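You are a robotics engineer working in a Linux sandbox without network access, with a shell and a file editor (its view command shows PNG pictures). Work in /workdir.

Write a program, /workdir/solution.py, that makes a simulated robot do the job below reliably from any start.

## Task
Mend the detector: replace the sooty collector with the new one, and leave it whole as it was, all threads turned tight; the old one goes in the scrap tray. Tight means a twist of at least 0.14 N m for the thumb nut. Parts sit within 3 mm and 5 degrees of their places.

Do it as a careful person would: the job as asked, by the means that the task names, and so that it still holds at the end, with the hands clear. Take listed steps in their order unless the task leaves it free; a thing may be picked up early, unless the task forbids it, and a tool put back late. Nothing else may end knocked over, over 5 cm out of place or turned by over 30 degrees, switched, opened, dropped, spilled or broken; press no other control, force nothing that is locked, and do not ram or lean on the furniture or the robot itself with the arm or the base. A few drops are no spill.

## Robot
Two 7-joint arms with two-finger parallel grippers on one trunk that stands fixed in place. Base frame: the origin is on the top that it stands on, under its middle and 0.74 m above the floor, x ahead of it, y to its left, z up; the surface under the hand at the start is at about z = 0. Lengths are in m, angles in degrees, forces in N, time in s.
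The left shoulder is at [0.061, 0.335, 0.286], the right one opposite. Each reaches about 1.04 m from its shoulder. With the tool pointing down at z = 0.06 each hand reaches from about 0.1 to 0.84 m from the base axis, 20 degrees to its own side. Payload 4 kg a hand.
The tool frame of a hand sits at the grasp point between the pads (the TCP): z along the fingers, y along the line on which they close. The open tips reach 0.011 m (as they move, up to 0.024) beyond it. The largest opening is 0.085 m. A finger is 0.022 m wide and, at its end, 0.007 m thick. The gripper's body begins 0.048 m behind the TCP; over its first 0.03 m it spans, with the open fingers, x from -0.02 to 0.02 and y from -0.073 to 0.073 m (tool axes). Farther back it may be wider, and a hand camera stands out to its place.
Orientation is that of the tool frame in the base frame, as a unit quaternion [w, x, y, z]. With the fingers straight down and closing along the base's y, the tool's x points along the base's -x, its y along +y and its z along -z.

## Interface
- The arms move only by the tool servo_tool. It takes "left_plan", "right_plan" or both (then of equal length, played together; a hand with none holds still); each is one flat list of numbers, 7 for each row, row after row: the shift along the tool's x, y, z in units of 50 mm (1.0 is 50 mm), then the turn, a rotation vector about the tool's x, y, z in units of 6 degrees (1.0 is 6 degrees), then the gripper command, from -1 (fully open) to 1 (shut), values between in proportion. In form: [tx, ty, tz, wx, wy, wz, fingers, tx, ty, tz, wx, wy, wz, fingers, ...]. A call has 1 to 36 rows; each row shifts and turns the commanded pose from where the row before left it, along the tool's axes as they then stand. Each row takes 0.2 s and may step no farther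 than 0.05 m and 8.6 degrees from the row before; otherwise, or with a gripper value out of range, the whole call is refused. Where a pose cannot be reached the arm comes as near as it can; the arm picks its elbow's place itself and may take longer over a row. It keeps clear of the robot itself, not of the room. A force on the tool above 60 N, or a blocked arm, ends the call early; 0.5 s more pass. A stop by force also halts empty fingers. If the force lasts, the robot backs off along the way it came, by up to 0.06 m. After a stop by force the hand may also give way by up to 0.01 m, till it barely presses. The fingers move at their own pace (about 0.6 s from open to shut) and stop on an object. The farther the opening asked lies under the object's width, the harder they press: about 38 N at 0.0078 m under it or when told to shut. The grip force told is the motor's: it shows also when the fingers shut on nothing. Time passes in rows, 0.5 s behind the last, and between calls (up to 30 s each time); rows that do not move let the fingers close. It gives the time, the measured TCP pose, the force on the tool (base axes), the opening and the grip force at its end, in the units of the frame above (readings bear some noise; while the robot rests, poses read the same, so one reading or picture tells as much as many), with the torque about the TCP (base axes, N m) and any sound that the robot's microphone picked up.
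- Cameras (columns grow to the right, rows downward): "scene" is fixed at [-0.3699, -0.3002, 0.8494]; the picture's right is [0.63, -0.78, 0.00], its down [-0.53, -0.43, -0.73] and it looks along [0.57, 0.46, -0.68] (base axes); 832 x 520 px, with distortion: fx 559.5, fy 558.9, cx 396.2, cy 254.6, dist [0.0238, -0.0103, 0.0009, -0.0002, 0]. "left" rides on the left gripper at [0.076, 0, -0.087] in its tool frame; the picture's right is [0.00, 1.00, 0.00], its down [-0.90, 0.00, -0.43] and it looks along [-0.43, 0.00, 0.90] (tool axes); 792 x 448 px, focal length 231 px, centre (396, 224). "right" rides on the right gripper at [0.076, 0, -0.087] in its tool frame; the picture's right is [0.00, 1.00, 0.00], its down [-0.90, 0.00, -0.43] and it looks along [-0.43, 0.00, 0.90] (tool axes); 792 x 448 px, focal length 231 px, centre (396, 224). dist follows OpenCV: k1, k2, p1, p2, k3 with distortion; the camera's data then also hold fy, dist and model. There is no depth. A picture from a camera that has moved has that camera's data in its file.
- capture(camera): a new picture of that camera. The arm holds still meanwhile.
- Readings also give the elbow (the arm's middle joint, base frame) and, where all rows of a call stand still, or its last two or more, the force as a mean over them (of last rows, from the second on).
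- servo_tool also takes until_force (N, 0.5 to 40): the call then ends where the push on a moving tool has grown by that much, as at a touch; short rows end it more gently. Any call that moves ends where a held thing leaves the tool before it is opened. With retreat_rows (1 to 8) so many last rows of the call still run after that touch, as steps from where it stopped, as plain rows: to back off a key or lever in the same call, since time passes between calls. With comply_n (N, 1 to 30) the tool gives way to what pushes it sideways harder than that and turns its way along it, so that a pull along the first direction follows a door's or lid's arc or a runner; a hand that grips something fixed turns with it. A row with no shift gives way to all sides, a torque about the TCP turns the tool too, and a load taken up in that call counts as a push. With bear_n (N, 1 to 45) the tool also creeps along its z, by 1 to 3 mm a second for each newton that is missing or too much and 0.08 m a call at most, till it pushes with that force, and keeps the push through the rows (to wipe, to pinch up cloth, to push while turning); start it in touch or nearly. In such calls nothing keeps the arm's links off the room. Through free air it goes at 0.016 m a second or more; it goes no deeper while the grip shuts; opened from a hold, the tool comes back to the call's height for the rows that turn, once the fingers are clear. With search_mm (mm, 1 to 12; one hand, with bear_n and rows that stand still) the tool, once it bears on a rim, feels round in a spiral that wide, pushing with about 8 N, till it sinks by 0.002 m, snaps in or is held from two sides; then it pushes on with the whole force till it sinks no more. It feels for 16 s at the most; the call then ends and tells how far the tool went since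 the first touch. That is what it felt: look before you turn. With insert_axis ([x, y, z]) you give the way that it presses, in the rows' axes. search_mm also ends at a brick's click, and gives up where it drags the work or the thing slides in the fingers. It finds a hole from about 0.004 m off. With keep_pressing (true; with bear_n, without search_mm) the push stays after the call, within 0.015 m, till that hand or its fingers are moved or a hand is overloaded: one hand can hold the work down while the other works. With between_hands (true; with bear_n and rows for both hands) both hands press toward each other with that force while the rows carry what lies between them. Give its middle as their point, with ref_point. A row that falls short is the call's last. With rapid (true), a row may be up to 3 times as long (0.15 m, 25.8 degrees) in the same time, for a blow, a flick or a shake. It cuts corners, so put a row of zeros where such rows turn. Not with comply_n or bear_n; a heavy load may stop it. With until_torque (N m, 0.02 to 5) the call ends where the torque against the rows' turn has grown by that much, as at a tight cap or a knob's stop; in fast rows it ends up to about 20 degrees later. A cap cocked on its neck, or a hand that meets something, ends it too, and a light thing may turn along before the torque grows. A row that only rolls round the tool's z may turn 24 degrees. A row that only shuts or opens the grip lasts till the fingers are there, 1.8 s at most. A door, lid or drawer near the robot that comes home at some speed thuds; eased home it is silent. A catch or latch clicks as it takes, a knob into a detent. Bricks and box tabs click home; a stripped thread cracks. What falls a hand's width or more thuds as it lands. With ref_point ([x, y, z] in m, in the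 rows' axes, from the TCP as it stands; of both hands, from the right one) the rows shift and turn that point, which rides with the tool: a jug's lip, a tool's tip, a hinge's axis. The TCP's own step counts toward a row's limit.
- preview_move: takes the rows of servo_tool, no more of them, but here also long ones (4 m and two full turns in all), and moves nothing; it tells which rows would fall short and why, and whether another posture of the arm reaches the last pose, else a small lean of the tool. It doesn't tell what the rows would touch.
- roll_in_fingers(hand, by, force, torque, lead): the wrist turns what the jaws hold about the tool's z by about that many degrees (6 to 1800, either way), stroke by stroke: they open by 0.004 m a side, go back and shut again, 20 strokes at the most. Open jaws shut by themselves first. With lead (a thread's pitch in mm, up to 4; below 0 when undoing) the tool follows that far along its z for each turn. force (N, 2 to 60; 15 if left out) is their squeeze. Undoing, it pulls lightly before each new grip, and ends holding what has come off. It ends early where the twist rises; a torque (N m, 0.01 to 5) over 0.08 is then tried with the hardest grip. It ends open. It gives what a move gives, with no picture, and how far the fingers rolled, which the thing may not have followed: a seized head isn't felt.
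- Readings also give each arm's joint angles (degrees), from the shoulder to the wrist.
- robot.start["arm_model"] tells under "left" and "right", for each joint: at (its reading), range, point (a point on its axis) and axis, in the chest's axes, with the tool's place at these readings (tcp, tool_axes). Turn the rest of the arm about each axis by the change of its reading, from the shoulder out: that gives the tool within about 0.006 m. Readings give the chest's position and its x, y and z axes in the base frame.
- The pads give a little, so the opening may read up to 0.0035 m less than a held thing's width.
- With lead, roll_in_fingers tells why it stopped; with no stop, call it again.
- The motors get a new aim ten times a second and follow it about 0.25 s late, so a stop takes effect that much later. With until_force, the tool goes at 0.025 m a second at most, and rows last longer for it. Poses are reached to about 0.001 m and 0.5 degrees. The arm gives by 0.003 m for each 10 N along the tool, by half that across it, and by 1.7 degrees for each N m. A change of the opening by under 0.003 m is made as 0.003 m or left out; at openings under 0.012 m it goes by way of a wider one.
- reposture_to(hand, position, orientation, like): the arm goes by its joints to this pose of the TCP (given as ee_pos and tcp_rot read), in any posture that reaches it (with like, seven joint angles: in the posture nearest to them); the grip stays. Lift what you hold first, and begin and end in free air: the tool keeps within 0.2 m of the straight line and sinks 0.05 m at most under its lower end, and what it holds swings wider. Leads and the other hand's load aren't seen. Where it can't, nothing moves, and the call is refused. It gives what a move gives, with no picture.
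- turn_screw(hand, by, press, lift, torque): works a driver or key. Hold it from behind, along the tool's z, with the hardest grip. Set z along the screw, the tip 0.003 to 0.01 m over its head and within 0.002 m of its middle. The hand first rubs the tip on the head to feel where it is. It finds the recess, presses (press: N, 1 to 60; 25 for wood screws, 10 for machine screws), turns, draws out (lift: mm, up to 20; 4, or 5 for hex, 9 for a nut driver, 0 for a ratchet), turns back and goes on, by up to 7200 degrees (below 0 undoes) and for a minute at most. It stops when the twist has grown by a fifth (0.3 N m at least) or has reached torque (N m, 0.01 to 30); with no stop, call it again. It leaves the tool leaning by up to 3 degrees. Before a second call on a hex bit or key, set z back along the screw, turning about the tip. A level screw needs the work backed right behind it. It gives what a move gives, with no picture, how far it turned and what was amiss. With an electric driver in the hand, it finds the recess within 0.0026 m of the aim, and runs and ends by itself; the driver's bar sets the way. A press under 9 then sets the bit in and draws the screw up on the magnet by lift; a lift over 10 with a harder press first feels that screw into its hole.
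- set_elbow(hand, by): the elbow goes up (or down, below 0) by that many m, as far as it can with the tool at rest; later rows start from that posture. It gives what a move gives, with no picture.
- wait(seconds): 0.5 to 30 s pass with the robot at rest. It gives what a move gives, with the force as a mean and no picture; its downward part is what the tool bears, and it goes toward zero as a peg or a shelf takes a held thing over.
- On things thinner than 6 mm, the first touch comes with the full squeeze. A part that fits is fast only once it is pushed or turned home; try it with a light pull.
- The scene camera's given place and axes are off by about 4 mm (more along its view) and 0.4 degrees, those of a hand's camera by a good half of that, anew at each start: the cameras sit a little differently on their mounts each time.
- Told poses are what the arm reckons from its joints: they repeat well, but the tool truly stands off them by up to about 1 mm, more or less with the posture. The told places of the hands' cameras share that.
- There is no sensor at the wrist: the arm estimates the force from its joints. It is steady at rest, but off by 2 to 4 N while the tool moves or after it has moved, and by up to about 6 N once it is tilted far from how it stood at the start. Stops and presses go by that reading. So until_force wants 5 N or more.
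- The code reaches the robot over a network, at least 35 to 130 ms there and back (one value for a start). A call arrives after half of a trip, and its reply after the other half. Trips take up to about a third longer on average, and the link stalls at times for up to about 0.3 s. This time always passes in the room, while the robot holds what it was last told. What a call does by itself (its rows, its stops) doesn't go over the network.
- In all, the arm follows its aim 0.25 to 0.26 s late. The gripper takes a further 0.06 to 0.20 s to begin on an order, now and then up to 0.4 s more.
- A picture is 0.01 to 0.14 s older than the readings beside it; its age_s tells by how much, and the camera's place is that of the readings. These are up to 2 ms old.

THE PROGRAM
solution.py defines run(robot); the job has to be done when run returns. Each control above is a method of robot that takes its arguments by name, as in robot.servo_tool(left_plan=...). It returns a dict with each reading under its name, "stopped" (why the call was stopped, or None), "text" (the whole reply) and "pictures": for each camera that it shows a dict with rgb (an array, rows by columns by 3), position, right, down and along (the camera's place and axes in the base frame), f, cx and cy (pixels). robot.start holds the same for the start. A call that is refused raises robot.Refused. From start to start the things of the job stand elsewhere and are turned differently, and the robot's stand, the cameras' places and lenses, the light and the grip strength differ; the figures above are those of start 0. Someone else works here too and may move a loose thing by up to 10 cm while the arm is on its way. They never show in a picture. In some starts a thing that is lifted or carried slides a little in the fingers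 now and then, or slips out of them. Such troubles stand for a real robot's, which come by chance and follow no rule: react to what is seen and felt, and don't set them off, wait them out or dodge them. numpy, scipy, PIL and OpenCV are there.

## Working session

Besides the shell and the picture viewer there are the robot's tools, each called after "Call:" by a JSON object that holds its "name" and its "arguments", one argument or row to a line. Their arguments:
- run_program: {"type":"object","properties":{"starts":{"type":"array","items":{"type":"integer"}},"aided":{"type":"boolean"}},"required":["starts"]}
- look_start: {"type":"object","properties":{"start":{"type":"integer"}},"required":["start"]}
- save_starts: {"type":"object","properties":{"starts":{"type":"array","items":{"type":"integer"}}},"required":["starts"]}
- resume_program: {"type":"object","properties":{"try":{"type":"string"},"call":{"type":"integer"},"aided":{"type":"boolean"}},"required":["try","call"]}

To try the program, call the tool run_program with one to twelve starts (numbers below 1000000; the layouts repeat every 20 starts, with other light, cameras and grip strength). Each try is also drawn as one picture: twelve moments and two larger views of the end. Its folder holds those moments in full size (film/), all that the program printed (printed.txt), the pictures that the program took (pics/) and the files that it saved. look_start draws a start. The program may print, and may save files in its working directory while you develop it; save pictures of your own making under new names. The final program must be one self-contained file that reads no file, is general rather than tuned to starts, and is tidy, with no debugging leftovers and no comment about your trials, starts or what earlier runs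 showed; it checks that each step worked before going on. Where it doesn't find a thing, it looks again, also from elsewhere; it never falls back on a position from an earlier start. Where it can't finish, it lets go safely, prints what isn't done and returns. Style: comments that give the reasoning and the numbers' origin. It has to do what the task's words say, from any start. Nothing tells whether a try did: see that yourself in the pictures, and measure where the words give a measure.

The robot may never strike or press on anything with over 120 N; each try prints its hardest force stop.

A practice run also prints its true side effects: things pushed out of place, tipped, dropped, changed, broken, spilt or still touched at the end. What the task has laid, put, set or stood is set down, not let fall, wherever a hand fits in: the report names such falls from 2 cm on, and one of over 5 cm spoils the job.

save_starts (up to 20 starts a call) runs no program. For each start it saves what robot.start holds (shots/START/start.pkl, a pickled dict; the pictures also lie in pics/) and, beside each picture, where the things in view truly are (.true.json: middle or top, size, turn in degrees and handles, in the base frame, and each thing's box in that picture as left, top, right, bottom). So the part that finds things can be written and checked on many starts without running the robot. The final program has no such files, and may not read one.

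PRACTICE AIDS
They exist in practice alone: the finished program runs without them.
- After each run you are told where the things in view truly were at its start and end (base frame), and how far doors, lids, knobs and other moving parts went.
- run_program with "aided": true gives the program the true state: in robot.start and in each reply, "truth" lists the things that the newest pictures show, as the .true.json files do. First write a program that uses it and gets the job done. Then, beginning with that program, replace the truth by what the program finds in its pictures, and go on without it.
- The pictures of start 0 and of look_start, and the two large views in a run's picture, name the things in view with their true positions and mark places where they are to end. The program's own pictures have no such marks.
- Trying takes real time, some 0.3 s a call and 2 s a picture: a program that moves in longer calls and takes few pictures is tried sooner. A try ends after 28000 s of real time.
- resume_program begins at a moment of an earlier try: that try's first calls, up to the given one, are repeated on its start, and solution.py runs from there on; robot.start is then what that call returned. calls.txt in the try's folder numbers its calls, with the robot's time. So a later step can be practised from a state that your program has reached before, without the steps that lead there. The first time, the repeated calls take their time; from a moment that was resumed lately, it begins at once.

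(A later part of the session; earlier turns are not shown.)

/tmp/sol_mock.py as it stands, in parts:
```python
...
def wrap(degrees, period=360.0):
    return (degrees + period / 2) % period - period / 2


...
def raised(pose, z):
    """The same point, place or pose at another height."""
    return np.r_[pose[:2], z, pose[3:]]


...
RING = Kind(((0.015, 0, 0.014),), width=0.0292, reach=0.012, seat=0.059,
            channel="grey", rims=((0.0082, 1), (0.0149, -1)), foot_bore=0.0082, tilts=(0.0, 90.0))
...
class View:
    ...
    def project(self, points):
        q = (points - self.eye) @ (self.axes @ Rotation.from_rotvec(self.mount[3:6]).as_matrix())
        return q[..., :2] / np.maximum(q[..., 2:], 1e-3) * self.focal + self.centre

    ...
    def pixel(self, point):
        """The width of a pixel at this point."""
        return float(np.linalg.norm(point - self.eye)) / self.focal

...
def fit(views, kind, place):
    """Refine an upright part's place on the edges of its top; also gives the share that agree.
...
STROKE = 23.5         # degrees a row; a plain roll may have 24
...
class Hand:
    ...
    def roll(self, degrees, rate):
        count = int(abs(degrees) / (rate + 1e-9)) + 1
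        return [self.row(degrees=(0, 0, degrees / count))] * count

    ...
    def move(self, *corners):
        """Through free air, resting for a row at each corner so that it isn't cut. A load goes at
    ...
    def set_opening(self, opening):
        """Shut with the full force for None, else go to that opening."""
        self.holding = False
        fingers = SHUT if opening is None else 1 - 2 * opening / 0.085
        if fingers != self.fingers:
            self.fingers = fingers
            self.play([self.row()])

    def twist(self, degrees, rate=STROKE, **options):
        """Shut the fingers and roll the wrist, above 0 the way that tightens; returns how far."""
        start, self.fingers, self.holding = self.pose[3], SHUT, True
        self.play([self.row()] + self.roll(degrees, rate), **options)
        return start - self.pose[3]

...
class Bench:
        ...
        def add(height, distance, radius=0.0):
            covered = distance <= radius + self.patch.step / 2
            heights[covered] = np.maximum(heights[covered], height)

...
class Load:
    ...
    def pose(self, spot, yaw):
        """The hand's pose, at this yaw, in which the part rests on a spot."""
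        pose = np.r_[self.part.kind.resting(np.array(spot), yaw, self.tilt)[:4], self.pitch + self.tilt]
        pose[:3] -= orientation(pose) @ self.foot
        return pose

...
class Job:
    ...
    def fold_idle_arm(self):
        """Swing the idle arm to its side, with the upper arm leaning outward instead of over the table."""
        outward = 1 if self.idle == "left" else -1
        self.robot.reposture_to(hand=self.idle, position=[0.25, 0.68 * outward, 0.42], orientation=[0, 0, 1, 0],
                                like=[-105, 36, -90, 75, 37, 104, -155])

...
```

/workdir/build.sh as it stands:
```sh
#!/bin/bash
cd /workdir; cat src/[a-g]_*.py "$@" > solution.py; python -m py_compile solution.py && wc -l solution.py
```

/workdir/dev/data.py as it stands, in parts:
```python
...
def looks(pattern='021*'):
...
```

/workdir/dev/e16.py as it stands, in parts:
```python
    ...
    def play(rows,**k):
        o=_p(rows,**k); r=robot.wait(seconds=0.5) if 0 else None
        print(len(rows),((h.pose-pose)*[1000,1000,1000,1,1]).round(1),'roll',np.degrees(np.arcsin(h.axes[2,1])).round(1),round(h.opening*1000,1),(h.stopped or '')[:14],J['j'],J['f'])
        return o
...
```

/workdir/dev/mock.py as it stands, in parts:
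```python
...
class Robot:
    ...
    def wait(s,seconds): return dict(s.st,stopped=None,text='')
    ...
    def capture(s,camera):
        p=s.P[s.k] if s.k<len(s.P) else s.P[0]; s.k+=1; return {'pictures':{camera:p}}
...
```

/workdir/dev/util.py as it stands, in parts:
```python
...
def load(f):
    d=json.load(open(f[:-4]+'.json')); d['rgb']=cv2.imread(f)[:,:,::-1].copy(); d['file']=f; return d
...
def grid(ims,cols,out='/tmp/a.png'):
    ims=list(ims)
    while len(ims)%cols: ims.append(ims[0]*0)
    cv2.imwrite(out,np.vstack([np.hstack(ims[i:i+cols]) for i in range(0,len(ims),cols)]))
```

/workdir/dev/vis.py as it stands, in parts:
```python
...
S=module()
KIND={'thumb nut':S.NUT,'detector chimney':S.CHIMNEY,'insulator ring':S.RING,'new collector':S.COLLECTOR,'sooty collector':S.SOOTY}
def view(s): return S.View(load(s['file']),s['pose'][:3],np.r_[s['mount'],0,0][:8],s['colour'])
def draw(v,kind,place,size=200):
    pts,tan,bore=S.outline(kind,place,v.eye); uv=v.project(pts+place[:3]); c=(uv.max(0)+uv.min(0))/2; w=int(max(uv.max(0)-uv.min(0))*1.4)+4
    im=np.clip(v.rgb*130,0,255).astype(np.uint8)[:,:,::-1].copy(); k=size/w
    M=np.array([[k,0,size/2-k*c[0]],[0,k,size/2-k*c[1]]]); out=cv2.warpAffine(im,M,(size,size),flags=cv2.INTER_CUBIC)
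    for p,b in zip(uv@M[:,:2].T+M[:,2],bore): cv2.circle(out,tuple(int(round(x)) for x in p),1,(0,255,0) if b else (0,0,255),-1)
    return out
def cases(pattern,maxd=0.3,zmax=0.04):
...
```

```bash
cd /workdir && cat > dev/e17.py <<'EOF'

def run(robot):
    job=Job(robot); job.fold_idle_arm(); h=job.hand
    h.move(raised(h.pose,0.33),np.array([0.18,0,0.33,0,0]))
    p=np.array([0.138,0.085,0.1165,40.0,0])
    h.set_opening(0.0396); h.move(raised(p,0.2)); h.move(raised(p,0.14)); h.move(p); h.move(p)
    def nut():
        T=[t for t in robot.capture(camera=h.side)['truth'] if t['name']=='thumb nut' and abs(t['centre'][1]-0.085)<0.01]
        return (T[0]['yaw'],T[0]['centre'][2]) if T else (None,None)
    def steps(deg,n,rate=10):
        out=[]
        for i in range(n):
            h.twist(deg,rate); r=robot.wait(seconds=0.5); m=r[h.side+'_moment']; y,z=nut()
            out.append(f"{y:.0f}/{m[2]:+.2f}"+(' '+str(r.get('sound')) if r.get('sound') else ''))
        print(deg,'gf',r[h.side+'_grip_force'],'w',r[h.side+'_opening'],'z',z,' '.join(out))
    def back(yaw):
        h.set_opening(0.0306); h.play(h.roll(h.pose[3]-yaw,STROKE)); q=p.copy(); q[3]=yaw; h.move(q)
    print(nut())
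    steps(20,9); back(40); steps(60,3); back(-140); steps(-30,6); back(-140); steps(-30,6); back(-140); steps(-60,3)
    for k in range(4): back(40); steps(30,6)
    back(40); steps(188,1,STROKE); back(40); steps(188,1,STROKE)
    h.set_opening(0.04); h.move(raised(h.pose,0.2))
EOF
./build.sh dev/e17.py
```

```text
1509 solution.py
```

Call:
{"name": "run_program", "arguments": {
  "starts": [2,3,4,7],
  "aided": true
}}

```text
start 2: the program ran to its end; ended at 208 s after 199 calls; force stops 0; side effects: none; picture: runs/026_start2/film.png
truly, at the start (base frame, m): new collector middle [0.182, -0.018, 0.022], turned 170.0 degrees; detector chimney middle [0.138, 0.135, 0.083], turned -90.0 degrees; clamp plate middle [0.138, 0.135, 0.085], turned -90.0 degrees; thumb nut middle [0.138, 0.185, 0.097], turned -90.0 degrees; thumb nut middle [0.138, 0.085, 0.097], turned -90.0 degrees; scrap tray top [0.118, -0.165, 0.004], turned -90.0 degrees; leaflet middle [0.337, 0.163, 0.133], turned -86.0 degrees
truly, at the end (base frame, m): new collector middle [0.182, -0.018, 0.022], turned 170.0 degrees; detector chimney middle [0.138, 0.135, 0.083], turned -90.0 degrees; clamp plate middle [0.138, 0.135, 0.085], turned -89.0 degrees; thumb nut middle [0.138, 0.185, 0.097], turned -90.0 degrees; thumb nut middle [0.138, 0.085, 0.097], turned 150.0 degrees; sooty collector middle [0.138, 0.135, 0.07], turned -90.0 degrees; scrap tray top [0.118, -0.165, 0.004], turned -90.0 degrees; leaflet middle [0.337, 0.163, 0.133], turned -86.0 degrees; scrap tray middle [0.118, -0.165, 0.013], turned -90.0 degrees
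(-90.0, 0.097)
20 gf 44.5 w 0.0219 z 0.097 -110/+0.08 -130/+0.06 -150/-0.01 -170/+0.15 171/+0.06 170/-0.01 161/+0.12 160/-0.05 155/+0.11
60 gf 44.0 w 0.0216 z 0.097 154/+0.37 153/-0.10 152/+0.16
-30 gf 44.2 w 0.0216 z 0.097 171/+0.03 -158/+0.06 -129/-0.08 -98/-0.04 -68/-0.03 -38/+0.10
-30 gf 43.9 w 0.0213 z 0.098 -8/+0.01 23/+0.01 53/+0.18 83/+0.09 113/+0.06 143/+0.10
-60 gf 43.4 w 0.0213 z 0.098 -157/+0.05 -96/-0.10 -36/-0.07
30 gf 43.6 w 0.0213 z 0.098 -66/-0.12 -97/-0.09 -126/-0.04 -156/-0.08 174/-0.11 144/+0.01
30 gf 43.8 w 0.0213 z 0.097 114/+0.04 84/-0.07 54/+0.00 25/-0.10 -6/+0.00 -36/+0.13
30 gf 43.9 w 0.0219 z 0.097 -65/+0.14 -96/-0.09 -125/-0.13 -154/+0.16 178/-0.06 160/+0.04
30 gf 44.2 w 0.0216 z 0.097 157/+0.14 156/+0.27 155/+0.15 154/+0.24 153/+0.11 153/+0.18
188 gf 43.4 w 0.0219 z 0.097 151/+0.13
188 gf 43.8 w 0.0219 z 0.097 150/+0.21

start 3: the program ran to its end; ended at 214 s after 199 calls; force stops 0; side effects: none; picture: runs/026_start3/film.png
truly, at the start (base frame, m): new collector middle [0.258, -0.018, 0.022], turned 24.0 degrees; detector chimney middle [0.138, 0.135, 0.083], turned -90.0 degrees; clamp plate middle [0.138, 0.135, 0.085], turned -90.0 degrees; thumb nut middle [0.138, 0.185, 0.097], turned -90.0 degrees; thumb nut middle [0.138, 0.085, 0.097], turned -90.0 degrees; scrap tray top [0.118, -0.165, 0.004], turned -90.0 degrees; leaflet middle [0.377, 0.252, 0.133], turned -93.0 degrees
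truly, at the end (base frame, m): new collector middle [0.258, -0.018, 0.022], turned 24.0 degrees; detector chimney middle [0.138, 0.135, 0.083], turned -90.0 degrees; clamp plate middle [0.138, 0.135, 0.085], turned -89.0 degrees; thumb nut middle [0.138, 0.185, 0.097], turned -90.0 degrees; thumb nut middle [0.138, 0.085, 0.097], turned 159.0 degrees; sooty collector middle [0.138, 0.135, 0.07], turned -90.0 degrees; scrap tray top [0.118, -0.165, 0.004], turned -90.0 degrees; leaflet middle [0.377, 0.252, 0.133], turned -93.0 degrees; scrap tray middle [0.118, -0.165, 0.013], turned -90.0 degrees
(-90.0, 0.097)
20 gf 34.9 w 0.0221 z 0.097 -110/+0.12 -130/+0.19 -150/+0.13 -170/+0.16 170/+0.10 164/+0.18 162/+0.20 162/+0.16 161/+0.15
60 gf 35.0 w 0.0221 z 0.097 160/+0.36 159/+0.07 158/+0.37
-30 gf 34.7 w 0.0216 z 0.097 171/+0.07 -159/-0.05 -129/+0.14 -99/+0.10 -68/+0.07 -38/+0.06
-30 gf 34.7 w 0.0213 z 0.098 -8/+0.13 22/+0.16 52/+0.15 83/+0.07 113/+0.08 143/+0.00
-60 gf 35.1 w 0.0213 z 0.098 -157/+0.08 -97/+0.04 -36/+0.15
30 gf 35.0 w 0.0213 z 0.098 -66/+0.09 -96/+0.07 -126/+0.10 -156/+0.12 174/+0.14 144/+0.04
30 gf 34.6 w 0.0213 z 0.097 114/+0.12 84/-0.03 54/+0.14 24/+0.18 -6/+0.09 -36/+0.07
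30 gf 34.4 w 0.0221 z 0.097 -66/+0.12 -95/+0.13 -125/+0.19 -154/-0.04 179/+0.27 166/+0.11
30 gf 35.4 w 0.0221 z 0.097 165/+0.09 165/+0.15 164/+0.10 164/+0.10 163/-0.09 162/+0.14
188 gf 34.7 w 0.0216 z 0.097 160/+0.11
188 gf 34.0 w 0.0216 z 0.097 159/+0.17

start 4: the program ran to its end; ended at 210 s after 199 calls; force stops 0; side effects: none; picture: runs/026_start4/film.png
truly, at the start (base frame, m): new collector middle [0.281, 0.146, 0.022], turned -114.0 degrees; detector chimney middle [0.138, 0.135, 0.083], turned -90.0 degrees; clamp plate middle [0.138, 0.135, 0.085], turned -90.0 degrees; thumb nut middle [0.138, 0.185, 0.097], turned -90.0 degrees; thumb nut middle [0.138, 0.085, 0.097], turned -90.0 degrees; scrap tray top [0.184, -0.045, 0.004], turned 11.0 degrees; leaflet middle [0.441, 0.111, 0.133], turned -96.0 degrees; scrap tray middle [0.184, -0.045, 0.013], turned 11.0 degrees
truly, at the end (base frame, m): new collector middle [0.281, 0.146, 0.022], turned -114.0 degrees; detector chimney middle [0.138, 0.135, 0.083], turned -90.0 degrees; clamp plate middle [0.138, 0.135, 0.085], turned -89.0 degrees; thumb nut middle [0.138, 0.185, 0.097], turned -90.0 degrees; thumb nut middle [0.138, 0.085, 0.097], turned 155.0 degrees; sooty collector middle [0.138, 0.135, 0.07], turned -90.0 degrees; scrap tray top [0.184, -0.045, 0.004], turned 11.0 degrees; scrap tray middle [0.184, -0.045, 0.013], turned 11.0 degrees; leaflet middle [0.441, 0.111, 0.133], turned -96.0 degrees
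(-90.0, 0.097)
20 gf 38.6 w 0.0221 z 0.097 -110/+0.38 -130/+0.21 -150/+0.20 -170/+0.45 170/+0.53 169/+0.31 161/+0.29 160/+0.15 157/+0.21
60 gf 38.9 w 0.0215 z 0.097 156/+0.35 156/+0.23 155/+0.29
-30 gf 38.9 w 0.0215 z 0.097 171/+0.04 -159/+0.10 -129/+0.21 -99/+0.33 -68/+0.27 -38/+0.24
-30 gf 38.6 w 0.0211 z 0.098 -8/+0.24 22/+0.36 52/+0.33 83/+0.22 113/+0.19 143/+0.24
-60 gf 38.8 w 0.0211 z 0.098 -157/+0.23 -96/+0.16 -36/+0.20
30 gf 38.9 w 0.0211 z 0.098 -65/+0.08 -96/+0.24 -126/+0.27 -155/+0.09 175/+0.29 144/+0.29
30 gf 38.8 w 0.0211 z 0.097 114/+0.23 84/+0.18 54/+0.16 24/+0.15 -5/+0.08 -35/+0.28
30 gf 38.8 w 0.0221 z 0.097 -65/-0.08 -95/+0.18 -125/+0.41 -154/+0.35 179/+0.42 163/+0.13
30 gf 38.5 w 0.0221 z 0.097 162/+0.37 161/+0.27 160/+0.32 159/+0.23 159/+0.02 158/+0.37
188 gf 38.4 w 0.0221 z 0.097 156/+0.36
188 gf 38.7 w 0.0221 z 0.097 155/+0.18

start 7: the program ran to its end; ended at 224 s after 199 calls; force stops 0; side effects: none; picture: runs/026_start7/film.png
truly, at the start (base frame, m): new collector middle [0.017, 0.235, 0.022], turned -124.0 degrees; detector chimney middle [0.138, 0.135, 0.083], turned -90.0 degrees; clamp plate middle [0.138, 0.135, 0.085], turned -90.0 degrees; thumb nut middle [0.138, 0.185, 0.097], turned -90.0 degrees; thumb nut middle [0.138, 0.085, 0.097], turned -90.0 degrees; scrap tray top [0.118, -0.165, 0.004], turned -90.0 degrees; leaflet middle [0.372, 0.019, 0.133], turned -84.0 degrees
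truly, at the end (base frame, m): new collector middle [0.017, 0.235, 0.022], turned -124.0 degrees; detector chimney middle [0.138, 0.135, 0.083], turned -90.0 degrees; clamp plate middle [0.138, 0.135, 0.085], turned -89.0 degrees; thumb nut middle [0.138, 0.185, 0.097], turned -90.0 degrees; thumb nut middle [0.138, 0.085, 0.097], turned 156.0 degrees; sooty collector middle [0.138, 0.135, 0.07], turned -90.0 degrees; scrap tray top [0.118, -0.165, 0.004], turned -90.0 degrees; leaflet middle [0.372, 0.019, 0.133], turned -84.0 degrees; scrap tray middle [0.118, -0.165, 0.013], turned -90.0 degrees
(-90.0, 0.097)
20 gf 37.6 w 0.022 z 0.097 -110/+0.03 -130/+0.15 -150/+0.00 -170/+0.08 171/+0.09 170/-0.29 162/+0.09 162/-0.13 159/+0.01
60 gf 37.8 w 0.022 z 0.097 158/+0.02 157/+0.08 156/+0.35
-30 gf 37.3 w 0.0216 z 0.097 172/-0.07 -158/+0.23 -129/-0.11 -98/+0.00 -68/-0.05 -38/+0.10
-30 gf 38.2 w 0.0216 z 0.098 -7/+0.02 23/+0.05 53/+0.03 83/+0.09 113/+0.06 143/+0.10
-60 gf 38.3 w 0.0212 z 0.098 -157/-0.10 -97/+0.04 -37/-0.01
30 gf 36.6 w 0.0212 z 0.098 -66/-0.02 -96/+0.07 -126/+0.16 -156/-0.05 174/+0.06 144/+0.04
30 gf 37.6 w 0.0212 z 0.097 114/+0.01 84/+0.08 54/-0.04 24/+0.05 -5/-0.20 -35/+0.04
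30 gf 37.5 w 0.0216 z 0.097 -66/-0.01 -95/-0.13 -125/-0.04 -154/+0.13 178/+0.12 166/-0.06
30 gf 37.5 w 0.022 z 0.097 163/+0.10 162/-0.14 161/+0.00 161/+0.00 160/+0.15 159/+0.06
188 gf 38.4 w 0.0216 z 0.097 157/-0.17
188 gf 37.7 w 0.022 z 0.097 156/+0.16
```

```bash
cd /workdir && cat > dev/e18.py <<'EOF'

def run(robot):
    job=Job(robot); job.fold_idle_arm(); h=job.hand
    h.move(raised(h.pose,0.33),np.array([0.18,0,0.33,0,0]))
    tot={0.085:0,0.185:0}; last={0.085:-90,0.185:-90}; cur=[None]
    def goto(y,yaw,dz=0):
        p=np.array([0.138,y,0.1165+dz,yaw,0]); cur[0]=p
        h.set_opening(0.0396); h.move(raised(h.pose,max(0.17,h.pose[2])),raised(p,0.17),raised(p,0.14)); h.move(p); h.move(p)
    def nut():
        y=cur[0][1]; A=robot.capture(camera=h.side)['truth']
        T=[t for t in A if t['name']=='thumb nut' and abs(t['centre'][1]-y)<0.01][0]
        P=[t for t in A if t['name']=='clamp plate']
        tot[y]-=wrap(T['yaw']-last[y]); last[y]=T['yaw']
        return f"{tot[y]:.0f}/{T['centre'][2]*1000:.0f}/p{P[0].get('tilt') if P else ''}"
    def strokes(deg,n,dz=0,**k):
        out=[]
        for i in range(n):
            s=h.twist(deg,**k); out.append(f"({s:.0f}{'S' if h.stopped else ''})"+nut())
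            cur[0][2]+=dz
            h.set_opening(0.0306); h.play(h.roll(h.pose[3]-cur[0][3],STROKE)); h.move(cur[0])
        print(cur[0][1],deg,' '.join(out))
    goto(0.185,-140); strokes(-160,8,0.0004)
    goto(0.085,40); strokes(160,6,until_torque=0.3); strokes(160,3)
    goto(0.185,40,0.003); strokes(160,12,-0.0003,until_torque=0.3); strokes(160,2)
    goto(0.085,40); strokes(160,2)
    goto(0.085,-140); strokes(-160,2)
    goto(0.185,40); strokes(160,6,until_torque=0.3); strokes(160,2)
    goto(0.085,40); strokes(160,6,until_torque=0.3); strokes(160,2)
    goto(0.185,40); strokes(160,2)
    h.set_opening(0.04); h.move(raised(h.pose,0.2))
EOF
./build.sh dev/e18.py
```

```text
1517 solution.py
```

Call:
{"name": "run_program", "arguments": {
  "starts": [2,3,4,7],
  "aided": true
}}

```text
start 2: the program ran to its end; ended at 429 s after 301 calls; force stops 0; side effects: none; picture: runs/027_start2/film.png
truly, at the start (base frame, m): new collector middle [0.182, -0.018, 0.022], turned 170.0 degrees; detector chimney middle [0.138, 0.135, 0.083], turned -90.0 degrees; clamp plate middle [0.138, 0.135, 0.085], turned -90.0 degrees; thumb nut middle [0.138, 0.185, 0.097], turned -90.0 degrees; thumb nut middle [0.138, 0.085, 0.097], turned -90.0 degrees; scrap tray top [0.118, -0.165, 0.004], turned -90.0 degrees; leaflet middle [0.337, 0.163, 0.133], turned -86.0 degrees
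truly, at the end (base frame, m): new collector middle [0.182, -0.018, 0.022], turned 170.0 degrees; detector chimney middle [0.138, 0.135, 0.083], turned -90.0 degrees; clamp plate middle [0.138, 0.135, 0.085], turned -91.0 degrees; thumb nut middle [0.138, 0.185, 0.097], turned -70.0 degrees; thumb nut middle [0.138, 0.085, 0.097], turned 66.0 degrees; sooty collector middle [0.138, 0.135, 0.07], turned -90.0 degrees; scrap tray top [0.118, -0.165, 0.004], turned -90.0 degrees; leaflet middle [0.337, 0.163, 0.133], turned -86.0 degrees; scrap tray middle [0.118, -0.165, 0.013], turned -90.0 degrees
0.185 -160 (-160)-157/97/p0 (-160)-317/98/p0 (-160)-479/98/p0 (-160)-637/99/p0 (-160)-796/99/p0 (-160)-957/100/p0 (-160)-1116/100/p0 (-161)-1276/101/p0
0.085 160 (160)161/97/p1 (145S)205/96/p1 (22S)205/96/p1 (5S)192/96/p1 (60S)205/96/p1 (160)206/96/p1
0.085 160 (160)206/96/p1 (160)206/96/p1 (160)206/96/p1
0.185 160 (161)-1121/100/p1 (161)-960/100/p1 (160)-798/99/p1 (160)-642/99/p1 (60S)-583/99/p1 (160)-423/98/p1 (160)-262/98/p1 (159)-108/97/p0 (52S)-65/97/p0 (23S)-63/97/p0 (22S)-63/97/p0 (28S)-59/97/p0
0.185 160 (160)-33/97/p0 (160)-30/97/p0
0.085 160 (160)205/97/p0 (160)205/97/p0
0.085 -160 (-160)205/97/p0 (-160)204/97/p0
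0.185 160 (27S)-30/97/p0 (3S)-30/97/p0 (3S)-30/97/p0 (3S)-30/97/p0 (32S)-29/97/p0 (3S)-29/97/p0
0.185 160 (160)-25/97/p0 (160)-24/97/p0
0.085 160 (160)204/97/p0 (24S)204/97/p0 (22S)204/97/p0 (21S)204/97/p0 (23S)204/97/p0 (22S)204/97/p0
0.085 160 (161)204/97/p0 (160)204/97/p0
0.185 160 (160)-22/97/p0 (160)-20/97/p0

start 3: the program ran to its end; ended at 434 s after 301 calls; force stops 0; side effects: none; picture: runs/027_start3/film.png
truly, at the start (base frame, m): new collector middle [0.258, -0.018, 0.022], turned 24.0 degrees; detector chimney middle [0.138, 0.135, 0.083], turned -90.0 degrees; clamp plate middle [0.138, 0.135, 0.085], turned -90.0 degrees; thumb nut middle [0.138, 0.185, 0.097], turned -90.0 degrees; thumb nut middle [0.138, 0.085, 0.097], turned -90.0 degrees; scrap tray top [0.118, -0.165, 0.004], turned -90.0 degrees; leaflet middle [0.377, 0.252, 0.133], turned -93.0 degrees
truly, at the end (base frame, m): new collector middle [0.258, -0.018, 0.022], turned 24.0 degrees; detector chimney middle [0.138, 0.135, 0.083], turned -90.0 degrees; clamp plate middle [0.138, 0.135, 0.085], turned -91.0 degrees; thumb nut middle [0.138, 0.185, 0.097], turned -59.0 degrees; thumb nut middle [0.138, 0.085, 0.097], turned 66.0 degrees; sooty collector middle [0.138, 0.135, 0.07], turned -90.0 degrees; scrap tray top [0.118, -0.165, 0.004], turned -90.0 degrees; leaflet middle [0.377, 0.252, 0.133], turned -93.0 degrees; scrap tray middle [0.118, -0.165, 0.013], turned -90.0 degrees
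0.185 -160 (-160)-159/97/p0 (-160)-318/98/p0 (-160)-480/98/p0 (-160)-638/99/p0 (-160)-798/99/p0 (-161)-959/100/p0 (-160)-1118/100/p0 (-160)-1278/101/p0
0.085 160 (160)161/97/p1 (55S)205/96/p1 (25S)205/96/p1 (2S)194/96/p1 (56S)205/96/p1 (24S)205/96/p1
0.085 160 (160)206/96/p1 (160)206/96/p1 (160)206/96/p1
0.185 160 (160)-1119/100/p1 (160)-959/100/p1 (160)-798/99/p1 (160)-642/99/p1 (160)-482/98/p1 (160)-321/98/p1 (160)-165/97/p1 (117S)-66/97/p0 (4S)-78/97/p0 (13S)-72/97/p0 (23S)-62/97/p0 (130S)-49/97/p0
0.185 160 (160)-44/97/p0 (160)-42/97/p0
0.085 160 (160)205/97/p0 (160)205/97/p0
0.085 -160 (-160)204/97/p0 (-160)204/97/p0
0.185 160 (16S)-41/97/p0 (19S)-41/97/p0 (19S)-40/97/p0 (22S)-39/97/p0 (19S)-39/97/p0 (22S)-38/97/p0
0.185 160 (160)-36/97/p0 (160)-35/97/p0
0.085 160 (22S)204/97/p0 (25S)204/97/p0 (23S)204/97/p0 (51S)204/97/p0 (55S)204/97/p0 (22S)204/97/p0
0.085 160 (160)204/97/p0 (160)204/97/p0
0.185 160 (160)-33/97/p0 (160)-31/97/p0

start 4: the program ran to its end; ended at 431 s after 301 calls; force stops 0; side effects: none; picture: runs/027_start4/film.png
truly, at the start (base frame, m): new collector middle [0.281, 0.146, 0.022], turned -114.0 degrees; detector chimney middle [0.138, 0.135, 0.083], turned -90.0 degrees; clamp plate middle [0.138, 0.135, 0.085], turned -90.0 degrees; thumb nut middle [0.138, 0.185, 0.097], turned -90.0 degrees; thumb nut middle [0.138, 0.085, 0.097], turned -90.0 degrees; scrap tray top [0.184, -0.045, 0.004], turned 11.0 degrees; leaflet middle [0.441, 0.111, 0.133], turned -96.0 degrees; scrap tray middle [0.184, -0.045, 0.013], turned 11.0 degrees
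truly, at the end (base frame, m): new collector middle [0.281, 0.146, 0.022], turned -114.0 degrees; detector chimney middle [0.138, 0.135, 0.083], turned -90.0 degrees; clamp plate middle [0.138, 0.135, 0.085], turned -91.0 degrees; thumb nut middle [0.138, 0.185, 0.097], turned -69.0 degrees; thumb nut middle [0.138, 0.085, 0.097], turned 67.0 degrees; sooty collector middle [0.138, 0.135, 0.07], turned -90.0 degrees; scrap tray top [0.184, -0.045, 0.004], turned 11.0 degrees; scrap tray middle [0.184, -0.045, 0.013], turned 11.0 degrees; leaflet middle [0.441, 0.111, 0.133], turned -96.0 degrees
0.185 -160 (-161)-158/97/p0 (-160)-317/98/p0 (-160)-479/98/p0 (-160)-637/99/p0 (-160)-796/99/p0 (-160)-958/100/p0 (-160)-1117/100/p0 (-160)-1276/101/p0
0.085 160 (160)161/97/p1 (86S)205/96/p1 (23S)205/96/p1 (30S)191/96/p1 (53S)205/96/p1 (56S)195/96/p1
0.085 160 (160)206/96/p1 (160)206/96/p1 (160)206/96/p1
0.185 160 (160)-1117/100/p1 (160)-957/100/p1 (160)-797/99/p1 (160)-638/99/p1 (160)-478/98/p1 (160)-317/98/p1 (38S)-285/98/p1 (160)-137/97/p1 (67S)-79/97/p0 (13S)-72/97/p0 (20S)-63/97/p0 (22S)-63/97/p0
0.185 160 (160)-41/97/p0 (160)-30/97/p0
0.085 160 (160)205/97/p0 (160)205/97/p0
0.085 -160 (-160)204/97/p0 (-160)203/97/p0
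0.185 160 (131S)-29/97/p0 (3S)-29/97/p0 (2S)-29/97/p0 (4S)-29/97/p0 (160)-27/97/p0 (5S)-27/97/p0
0.185 160 (159)-25/97/p0 (160)-24/97/p0
0.085 160 (30S)203/97/p0 (29S)203/97/p0 (85S)203/97/p0 (19S)203/97/p0 (22S)203/97/p0 (5S)203/97/p0
0.085 160 (161)203/97/p0 (160)203/97/p0
0.185 160 (160)-22/97/p0 (160)-21/97/p0

start 7: the program ran to its end; ended at 452 s after 301 calls; force stops 0; side effects: none; picture: runs/027_start7/film.png
truly, at the start (base frame, m): new collector middle [0.017, 0.235, 0.022], turned -124.0 degrees; detector chimney middle [0.138, 0.135, 0.083], turned -90.0 degrees; clamp plate middle [0.138, 0.135, 0.085], turned -90.0 degrees; thumb nut middle [0.138, 0.185, 0.097], turned -90.0 degrees; thumb nut middle [0.138, 0.085, 0.097], turned -90.0 degrees; scrap tray top [0.118, -0.165, 0.004], turned -90.0 degrees; leaflet middle [0.372, 0.019, 0.133], turned -84.0 degrees
truly, at the end (base frame, m): new collector middle [0.017, 0.235, 0.022], turned -124.0 degrees; detector chimney middle [0.138, 0.135, 0.083], turned -90.0 degrees; clamp plate middle [0.138, 0.135, 0.085], turned -91.0 degrees; thumb nut middle [0.138, 0.185, 0.097], turned -62.0 degrees; thumb nut middle [0.138, 0.085, 0.097], turned 67.0 degrees; sooty collector middle [0.138, 0.135, 0.07], turned -90.0 degrees; scrap tray top [0.118, -0.165, 0.004], turned -90.0 degrees; leaflet middle [0.372, 0.019, 0.133], turned -84.0 degrees; scrap tray middle [0.118, -0.165, 0.013], turned -90.0 degrees
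0.185 -160 (-160)-157/97/p0 (-160)-317/98/p0 (-160)-478/98/p0 (-160)-637/99/p0 (-160)-798/99/p0 (-160)-961/100/p0 (-160)-1119/100/p0 (-161)-1279/101/p0
0.085 160 (160)161/97/p1 (58S)194/96/p1 (24S)192/96/p1 (25S)189/96/p1 (28S)190/96/p1 (160)206/96/p1
0.085 160 (160)206/96/p1 (160)206/96/p1 (160)206/96/p1
0.185 160 (161)-1121/100/p1 (160)-961/100/p1 (161)-800/99/p1 (160)-643/99/p1 (161)-483/98/p1 (160)-322/98/p1 (161)-165/97/p1 (17S)-158/97/p1 (22S)-152/97/p1 (160)-49/97/p0 (11S)-46/97/p0 (18S)-60/97/p0
0.185 160 (160)-42/97/p0 (160)-39/97/p0
0.085 160 (160)205/97/p0 (160)205/97/p0
0.085 -160 (-160)204/97/p0 (-160)203/97/p0
0.185 160 (17S)-39/97/p0 (21S)-38/97/p0 (20S)-37/97/p0 (24S)-37/97/p0 (23S)-36/97/p0 (57S)-35/97/p0
0.185 160 (160)-33/97/p0 (160)-31/97/p0
0.085 160 (56S)203/97/p0 (21S)203/97/p0 (5S)203/97/p0 (25S)203/97/p0 (21S)203/97/p0 (161)203/97/p0
0.085 160 (160)203/97/p0 (160)204/97/p0
0.185 160 (159)-29/97/p0 (160)-28/97/p0
```

```bash
cd /workdir && grep -B3 -A1 "load_has_slid" runs/024_start15/log.txt | grep "fit ->\|slid" | cut -c1-120 | head -50; cat > /tmp/v.py <<'EOF'
import sys; sys.path.insert(0,'/workdir/dev')
from vis import *
L=looks('024_start15')
ims=[]
for n in (352,358,368,406,424,452):
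    s=[s for s in L if s['n']==n][0]; v=view(s)
    t=[t for t in s['truth'] if t['name']=='insulator ring']; t=max(t,key=lambda t:t['centre'][2])
    pl=np.r_[np.array(t['centre'])-[0,0,0.007],0,0]
    ims.append(draw(v,S.RING.lid,pl,400))
grid(ims,3)
EOF
python /tmp/v.py
```

```text
329 t=565     = fit -> ([0.0383 0.1358 0.0924 0.2 0.0] 0.844) 
329 t=565     = load_has_slid -> False [0.0379 0.1354 0.0924 0.2 -0.1] 
334 t=570     = fit -> ([0.0375 0.1360 0.0489 0.3 0.0] 0.760) 
334 t=570     = load_has_slid -> False [0.0374 0.1359 0.0489 0.3 0.0] 
352 t=600     = fit -> ([0.0390 0.1367 0.1123 -60.0 0.0] 0.729) 
352 t=600     = load_has_slid -> False [0.0390 0.1365 0.1123 -60.0 -0.4] 
358 t=609     = fit -> ([0.0332 0.1436 0.0590 -59.5 0.0] 0.259) 
358 t=609     = load_has_slid -> True [0.0367 0.1364 0.0590 -59.5 0.2] 
362 t=614     = fit -> ([0.0377 0.1361 0.1119 -60.1 0.0] 0.575) 
362 t=614     = load_has_slid -> False [0.0382 0.1354 0.1119 -60.1 -0.0] 
368 t=622     = fit -> ([0.0340 0.1427 0.0585 -59.5 0.0] 0.264) 
368 t=622     = load_has_slid -> True [0.0383 0.1357 0.0585 -59.5 0.6] 
372 t=627     = fit -> ([0.0380 0.1359 0.1118 -60.1 0.0] 0.614) 
372 t=627     = load_has_slid -> False [0.0382 0.1349 0.1118 -60.1 0.0] 
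378 t=636     = fit -> ([0.0336 0.1441 0.0590 -59.9 0.0] 0.249) 
378 t=636     = load_has_slid -> True [0.0376 0.1366 0.0590 -59.9 0.2] 
401 t=673     = fit -> ([0.0379 0.1346 0.1117 -59.5 0.0] 0.791) 
401 t=673     = load_has_slid -> False [0.0380 0.1344 0.1117 -59.5 -0.1] 
406 t=681     = fit -> ([0.0336 0.1427 0.0585 -60.0 0.0] 0.364) 
406 t=681     = load_has_slid -> True [0.0377 0.1354 0.0585 -60.0 -0.1] 
410 t=686     = fit -> ([0.0378 0.1359 0.1113 -59.5 0.0] 0.802) 
410 t=686     = load_has_slid -> False [0.0378 0.1355 0.1113 -59.5 -0.0] 
415 t=693     = fit -> ([0.0337 0.1425 0.0585 -59.5 0.0] 0.328) 
415 t=693     = load_has_slid -> True [0.0377 0.1349 0.0585 -59.5 0.1] 
419 t=698     = fit -> ([0.0376 0.1354 0.1122 -60.0 0.0] 0.760) 
419 t=698     = load_has_slid -> False [0.0378 0.1353 0.1122 -60.0 0.1] 
424 t=706     = fit -> ([0.0342 0.1427 0.0584 -60.2 0.0] 0.218) 
424 t=706     = load_has_slid -> True [0.0380 0.1353 0.0584 -60.2 -0.1] 
447 t=743     = fit -> ([0.0371 0.1352 0.1122 -59.9 0.0] 0.781) 
447 t=743     = load_has_slid -> False [0.0370 0.1351 0.1122 -59.9 0.1] 
452 t=750     = fit -> ([0.0386 0.1358 0.0580 -59.9 0.0] 0.468) 
452 t=750     = load_has_slid -> False [0.0382 0.1353 0.0580 -59.9 0.1] 
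470 t=779     = fit -> ([0.0389 0.1350 0.1315 -89.4 0.0] 0.854) 
470 t=779     = load_has_slid -> False [0.0384 0.1351 0.1315 -89.4 0.3] 
475 t=788     = fit -> ([0.0376 0.1358 0.0507 -89.8 0.0] 0.844) 
475 t=788     = load_has_slid -> False [0.0376 0.1351 0.0507 -89.8 -0.5] 
493 t=814     = fit -> ([0.0366 0.1337 0.1326 -89.7 0.0] 1.000) 
493 t=814     = load_has_slid -> False [0.0365 0.1340 0.1326 -89.9 0.1] 
498 t=822     = fit -> ([0.0380 0.1350 0.0793 -89.6 0.0] 0.987) 
498 t=822     = load_has_slid -> False [0.0381 0.1351 0.0793 -89.9 -0.2] 
517 t=845     = fit -> ([0.0379 0.0851 0.1183 -59.3 0.0] 0.854) 
517 t=845     = load_has_slid -> False [0.0377 0.0853 0.1183 -59.3 0.0] 
522 t=850     = fit -> ([0.0380 0.0854 0.0960 -59.9 0.0] 0.854) 
522 t=850     = load_has_slid -> False [0.0378 0.0859 0.0960 -59.9 -0.0] 
625 t=1028     = fit -> ([0.0374 0.1848 0.1185 92.6 0.0] 0.948) 
625 t=1028     = load_has_slid -> False [0.0371 0.1849 0.1185 92.6 -0.3] 
630 t=1033     = fit -> ([0.0380 0.1848 0.0957 92.8 0.0] 0.948) 
630 t=1033     = load_has_slid -> False [0.0378 0.1852 0.0957 92.8 0.1] 
```

View /tmp/a.png

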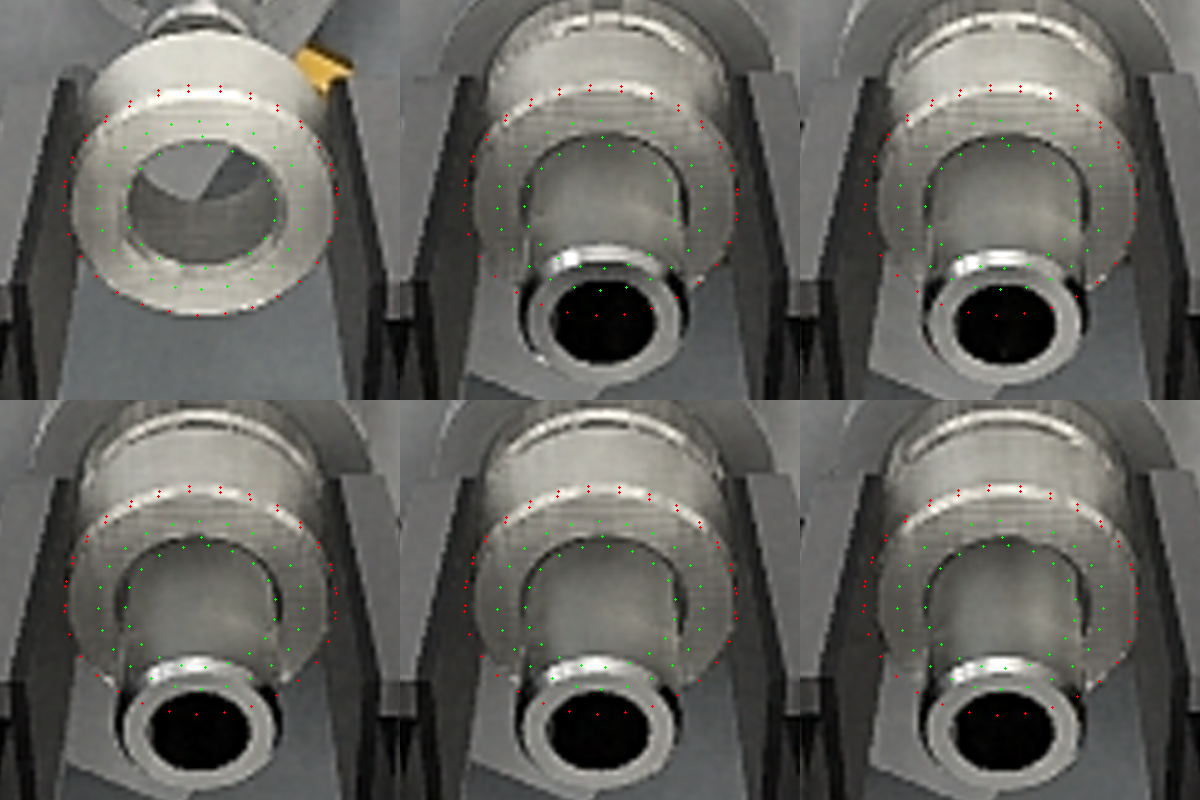

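```bash
cd /workdir && cat > /tmp/v.py <<'EOF'
import sys; sys.path.insert(0,'/workdir/dev')
from vis import *
import pickle
C=[]
for s,v,t,d in cases('02[1-4]*',0.2,0.2):
    if t.get('tilt',0)>3: continue
    if t['name'] in('insulator ring',) and abs(t['centre'][2]-0.049)<0.002: continue
    c=np.array(t['centre']); k=KIND[t['name']]
    seated=np.hypot(*(c[:2]-DET[int(s['run'].split('start')[1])]))<0.01
    if seated and abs(c[2]-k.height/2-k.seat)<0.003 and t['name'] in('sooty collector','new collector','insulator ring'): continue
    C.append((s,t,d))
pickle.dump(C,open('/tmp/C.pkl','wb'))
import collections; print(collections.Counter((t['name']) for s,t,d in C))
ims=[]; seen=set()
for name in('new collector','detector chimney'):
  for s,t,d in C:
    if t['name']==name and d<0.15 and (s['run'].split('_')[1],name) not in seen:
        seen.add((s['run'].split('_')[1],name)); v=view(s); k=KIND[name]
        top=np.array(t['centre'])+[0,0,k.height/2]; c=v.project(top); w=int(2.6*k.rims[1][0]/v.pixel(top)); kk=200/w
        im=np.clip(v.rgb*130,0,255).astype(np.uint8)[:,:,::-1].copy()
        o=cv2.warpAffine(im,np.array([[kk,0,100-kk*c[0]],[0,kk,100-kk*c[1]]]),(200,200),flags=cv2.INTER_CUBIC)
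        cv2.putText(o,s['run'][4:],(2,14),0,0.5,(0,255,255),1); ims.append(o)
grid(ims,6)
EOF
python /tmp/v.py
```

```text
Counter({'thumb nut': 296, 'detector chimney': 219, 'new collector': 69, 'insulator ring': 26, 'sooty collector': 13})
```

View /tmp/a.png

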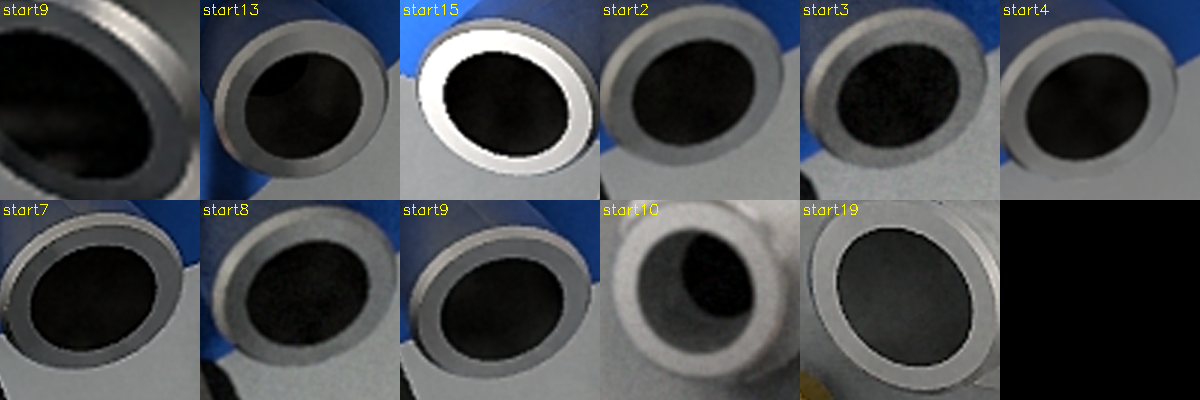

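```bash
cd /workdir && cat > /tmp/v.py <<'EOF'
import sys; sys.path.insert(0,'/workdir/dev')
from vis import *
import pickle,collections
C=[]
for s in looks('02[1-4]*'):
    v=None
    for t in s['truth'] or []:
        if t['name'] not in KIND or 'centre' not in t or t.get('tilt',0)>3: continue
        c=np.array(t['centre']); k=KIND[t['name']]
        if np.hypot(*(c[:2]-s['pose'][:2]))>0.012 or s['pose'][2]-c[2]>0.09: continue
        if t['name']=='insulator ring' and abs(c[2]-0.049)<0.002: continue
        seated=np.hypot(*(c[:2]-DET[int(s['run'].split('start')[1])]))<0.01
        if seated and abs(c[2]-k.height/2-k.seat)<0.003 and t['name'] in('sooty collector','new collector','insulator ring') and s['opening']>k.width+0.003: continue
        if abs(s['opening']-k.width)>0.003 and abs(s['opening']-k.width-0.018)>0.003: continue
        if s['n']<36: continue
        C.append((s,t))
pickle.dump(C,open('/tmp/C.pkl','wb'))
print(collections.Counter((t['name']) for s,t in C))
ims=[]; seen=set()
for name in('new collector','sooty collector'):
  for s,t in C:
    key=(s['run'].split('_')[1],name,s['opening']<0.02)
    if t['name']==name and key not in seen:
        seen.add(key); v=view(s); k=KIND[name]
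        top=np.array(t['centre'])+[0,0,k.height/2]; c=v.project(top); w=int(3.2*k.rims[1][0]/v.pixel(top)); kk=200/w
        im=np.clip(v.rgb*130,0,255).astype(np.uint8)[:,:,::-1].copy()
        o=cv2.warpAffine(im,np.array([[kk,0,100-kk*c[0]],[0,kk,100-kk*c[1]]]),(200,200),flags=cv2.INTER_CUBIC)
        cv2.putText(o,s['run'][4:]+' '+name[0],(2,14),0,0.5,(0,255,255),1); ims.append(o)
grid(ims,6)
EOF
python /tmp/v.py
```

```text
Counter({'new collector': 96, 'thumb nut': 88, 'insulator ring': 63, 'detector chimney': 36, 'sooty collector': 14})
```

View /tmp/a.png

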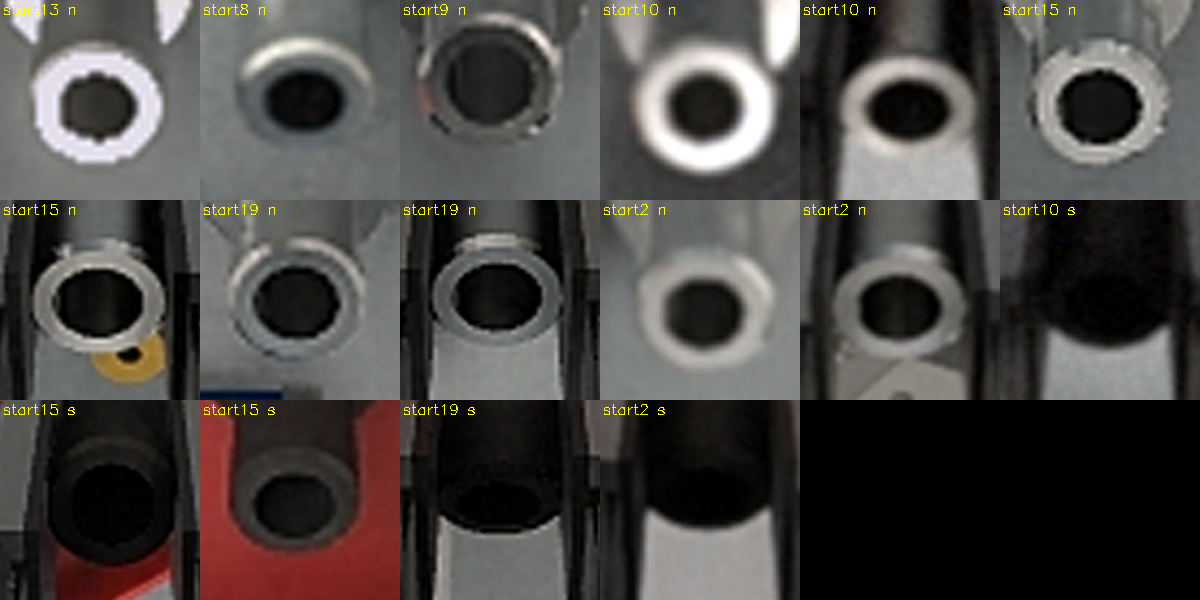

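```bash
cd /workdir && cat > /tmp/v2.py <<'EOF'
import sys; sys.path.insert(0,'/workdir/dev')
from vis import *
import pickle,collections
from dataclasses import replace
C=pickle.load(open('/tmp/C.pkl','rb'))
rng=np.random.default_rng(0)
R=collections.defaultdict(list)
for s,t in C:
    if t['name']=='sooty collector': continue
    v=view(s); k=KIND[t['name']]; g=v.channels['grey']
    v.channels['clip']=np.minimum(g,0.7); v.channels['sqrt']=np.sqrt(np.minimum(g,0.8))*1.4; v.channels['log']=np.log(np.clip(g,0.1,0.8))*0.5
    T=np.r_[np.array(t['centre'])-[0,0,k.height/2],0,0]
    if T[2]<0.002: T[2]=0
    V={'cur':k}
    if t['name'] in('new collector','detector chimney'):
        for ch in('grey','clip','sqrt','log'): V['bore-'+ch]=replace(k,rims=k.rims[:1],channel=ch)
    for j in range(3):
        st=T.copy(); st[:2]+=rng.uniform(-0.001,0.001,2)
        for n,kk in V.items():
            p,a=S.fit([v],kk,st); R[t['name'],s['opening']<k.width+0.004,n].append((np.hypot(*(p-T)[:2])*1000,a,s['run'],s['n']))
for key in sorted(R):
    e=np.array([r[0] for r in R[key]]); a=np.array([r[1] for r in R[key]]); w=R[key][int(e.argmax())]
    print(key,len(e),'err med %.2f p90 %.2f max %.2f'%(np.median(e),np.percentile(e,90),e.max()),'agree min %.2f p10 %.2f med %.2f'%(a.min(),np.percentile(a,10),np.median(a)),w[2:])
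EOF
python /tmp/v2.py
```

```text
('detector chimney', False, 'bore-clip') 84 err med 0.98 p90 1.70 max 2.48 agree min 0.25 p10 0.38 med 1.00 ('023_start10', 429)
('detector chimney', False, 'bore-grey') 84 err med 0.90 p90 1.69 max 2.05 agree min 0.26 p10 1.00 med 1.00 ('021_start15', 145)
('detector chimney', False, 'bore-log') 84 err med 0.97 p90 1.67 max 2.24 agree min 0.23 p10 0.38 med 1.00 ('023_start10', 429)
('detector chimney', False, 'bore-sqrt') 84 err med 0.94 p90 1.75 max 2.40 agree min 0.25 p10 0.40 med 1.00 ('023_start10', 429)
('detector chimney', False, 'cur') 84 err med 0.79 p90 1.69 max 2.01 agree min 0.12 p10 0.59 med 0.76 ('021_start15', 145)
('detector chimney', True, 'bore-clip') 24 err med 0.51 p90 0.69 max 0.71 agree min 0.92 p10 0.94 med 1.00 ('024_start15', 475)
('detector chimney', True, 'bore-grey') 24 err med 0.53 p90 0.66 max 0.68 agree min 1.00 p10 1.00 med 1.00 ('024_start15', 475)
('detector chimney', True, 'bore-log') 24 err med 0.50 p90 0.70 max 0.70 agree min 0.83 p10 0.89 med 1.00 ('024_start15', 475)
('detector chimney', True, 'bore-sqrt') 24 err med 0.51 p90 0.70 max 0.73 agree min 0.90 p10 0.94 med 1.00 ('024_start15', 475)
('detector chimney', True, 'cur') 24 err med 0.50 p90 0.65 max 0.66 agree min 0.85 p10 0.85 med 0.86 ('024_start15', 475)
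('insulator ring', False, 'cur') 96 err med 1.79 p90 2.26 max 2.41 agree min 0.29 p10 0.66 med 0.86 ('023_start2', 346)
('insulator ring', True, 'cur') 93 err med 1.15 p90 1.54 max 1.89 agree min 0.34 p10 0.43 med 0.69 ('023_start2', 273)
('new collector', False, 'bore-clip') 219 err med 0.77 p90 1.30 max 2.30 agree min 0.15 p10 0.75 med 1.00 ('021_start9', 175)
('new collector', False, 'bore-grey') 219 err med 0.88 p90 1.40 max 2.29 agree min 0.19 p10 0.50 med 0.90 ('021_start9', 175)
('new collector', False, 'bore-log') 219 err med 0.73 p90 1.33 max 2.31 agree min 0.10 p10 0.45 med 0.94 ('021_start9', 175)
('new collector', False, 'bore-sqrt') 219 err med 0.79 p90 1.34 max 2.30 agree min 0.19 p10 0.73 med 0.94 ('021_start9', 175)
('new collector', False, 'cur') 219 err med 0.99 p90 1.84 max 2.42 agree min 0.16 p10 0.36 med 0.57 ('021_start9', 175)
('new collector', True, 'bore-clip') 69 err med 0.67 p90 1.19 max 1.70 agree min 0.19 p10 0.38 med 0.96 ('023_start10', 675)
('new collector', True, 'bore-grey') 69 err med 0.68 p90 1.47 max 2.16 agree min 0.35 p10 0.93 med 0.96 ('023_start10', 675)
('new collector', True, 'bore-log') 69 err med 0.67 p90 1.21 max 1.74 agree min 0.25 p10 0.37 med 0.94 ('023_start10', 531)
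('new collector', True, 'bore-sqrt') 69 err med 0.62 p90 1.25 max 1.62 agree min 0.13 p10 0.35 med 0.90 ('023_start10', 531)
('new collector', True, 'cur') 69 err med 0.65 p90 1.48 max 2.07 agree min 0.53 p10 0.58 med 0.80 ('023_start10', 675)
('thumb nut', False, 'cur') 207 err med 0.79 p90 1.80 max 2.23 agree min 0.59 p10 0.88 med 0.97 ('021_start4', 37)
('thumb nut', True, 'cur') 57 err med 0.39 p90 0.72 max 1.06 agree min 0.79 p10 0.82 med 0.93 ('023_start19', 357)
```

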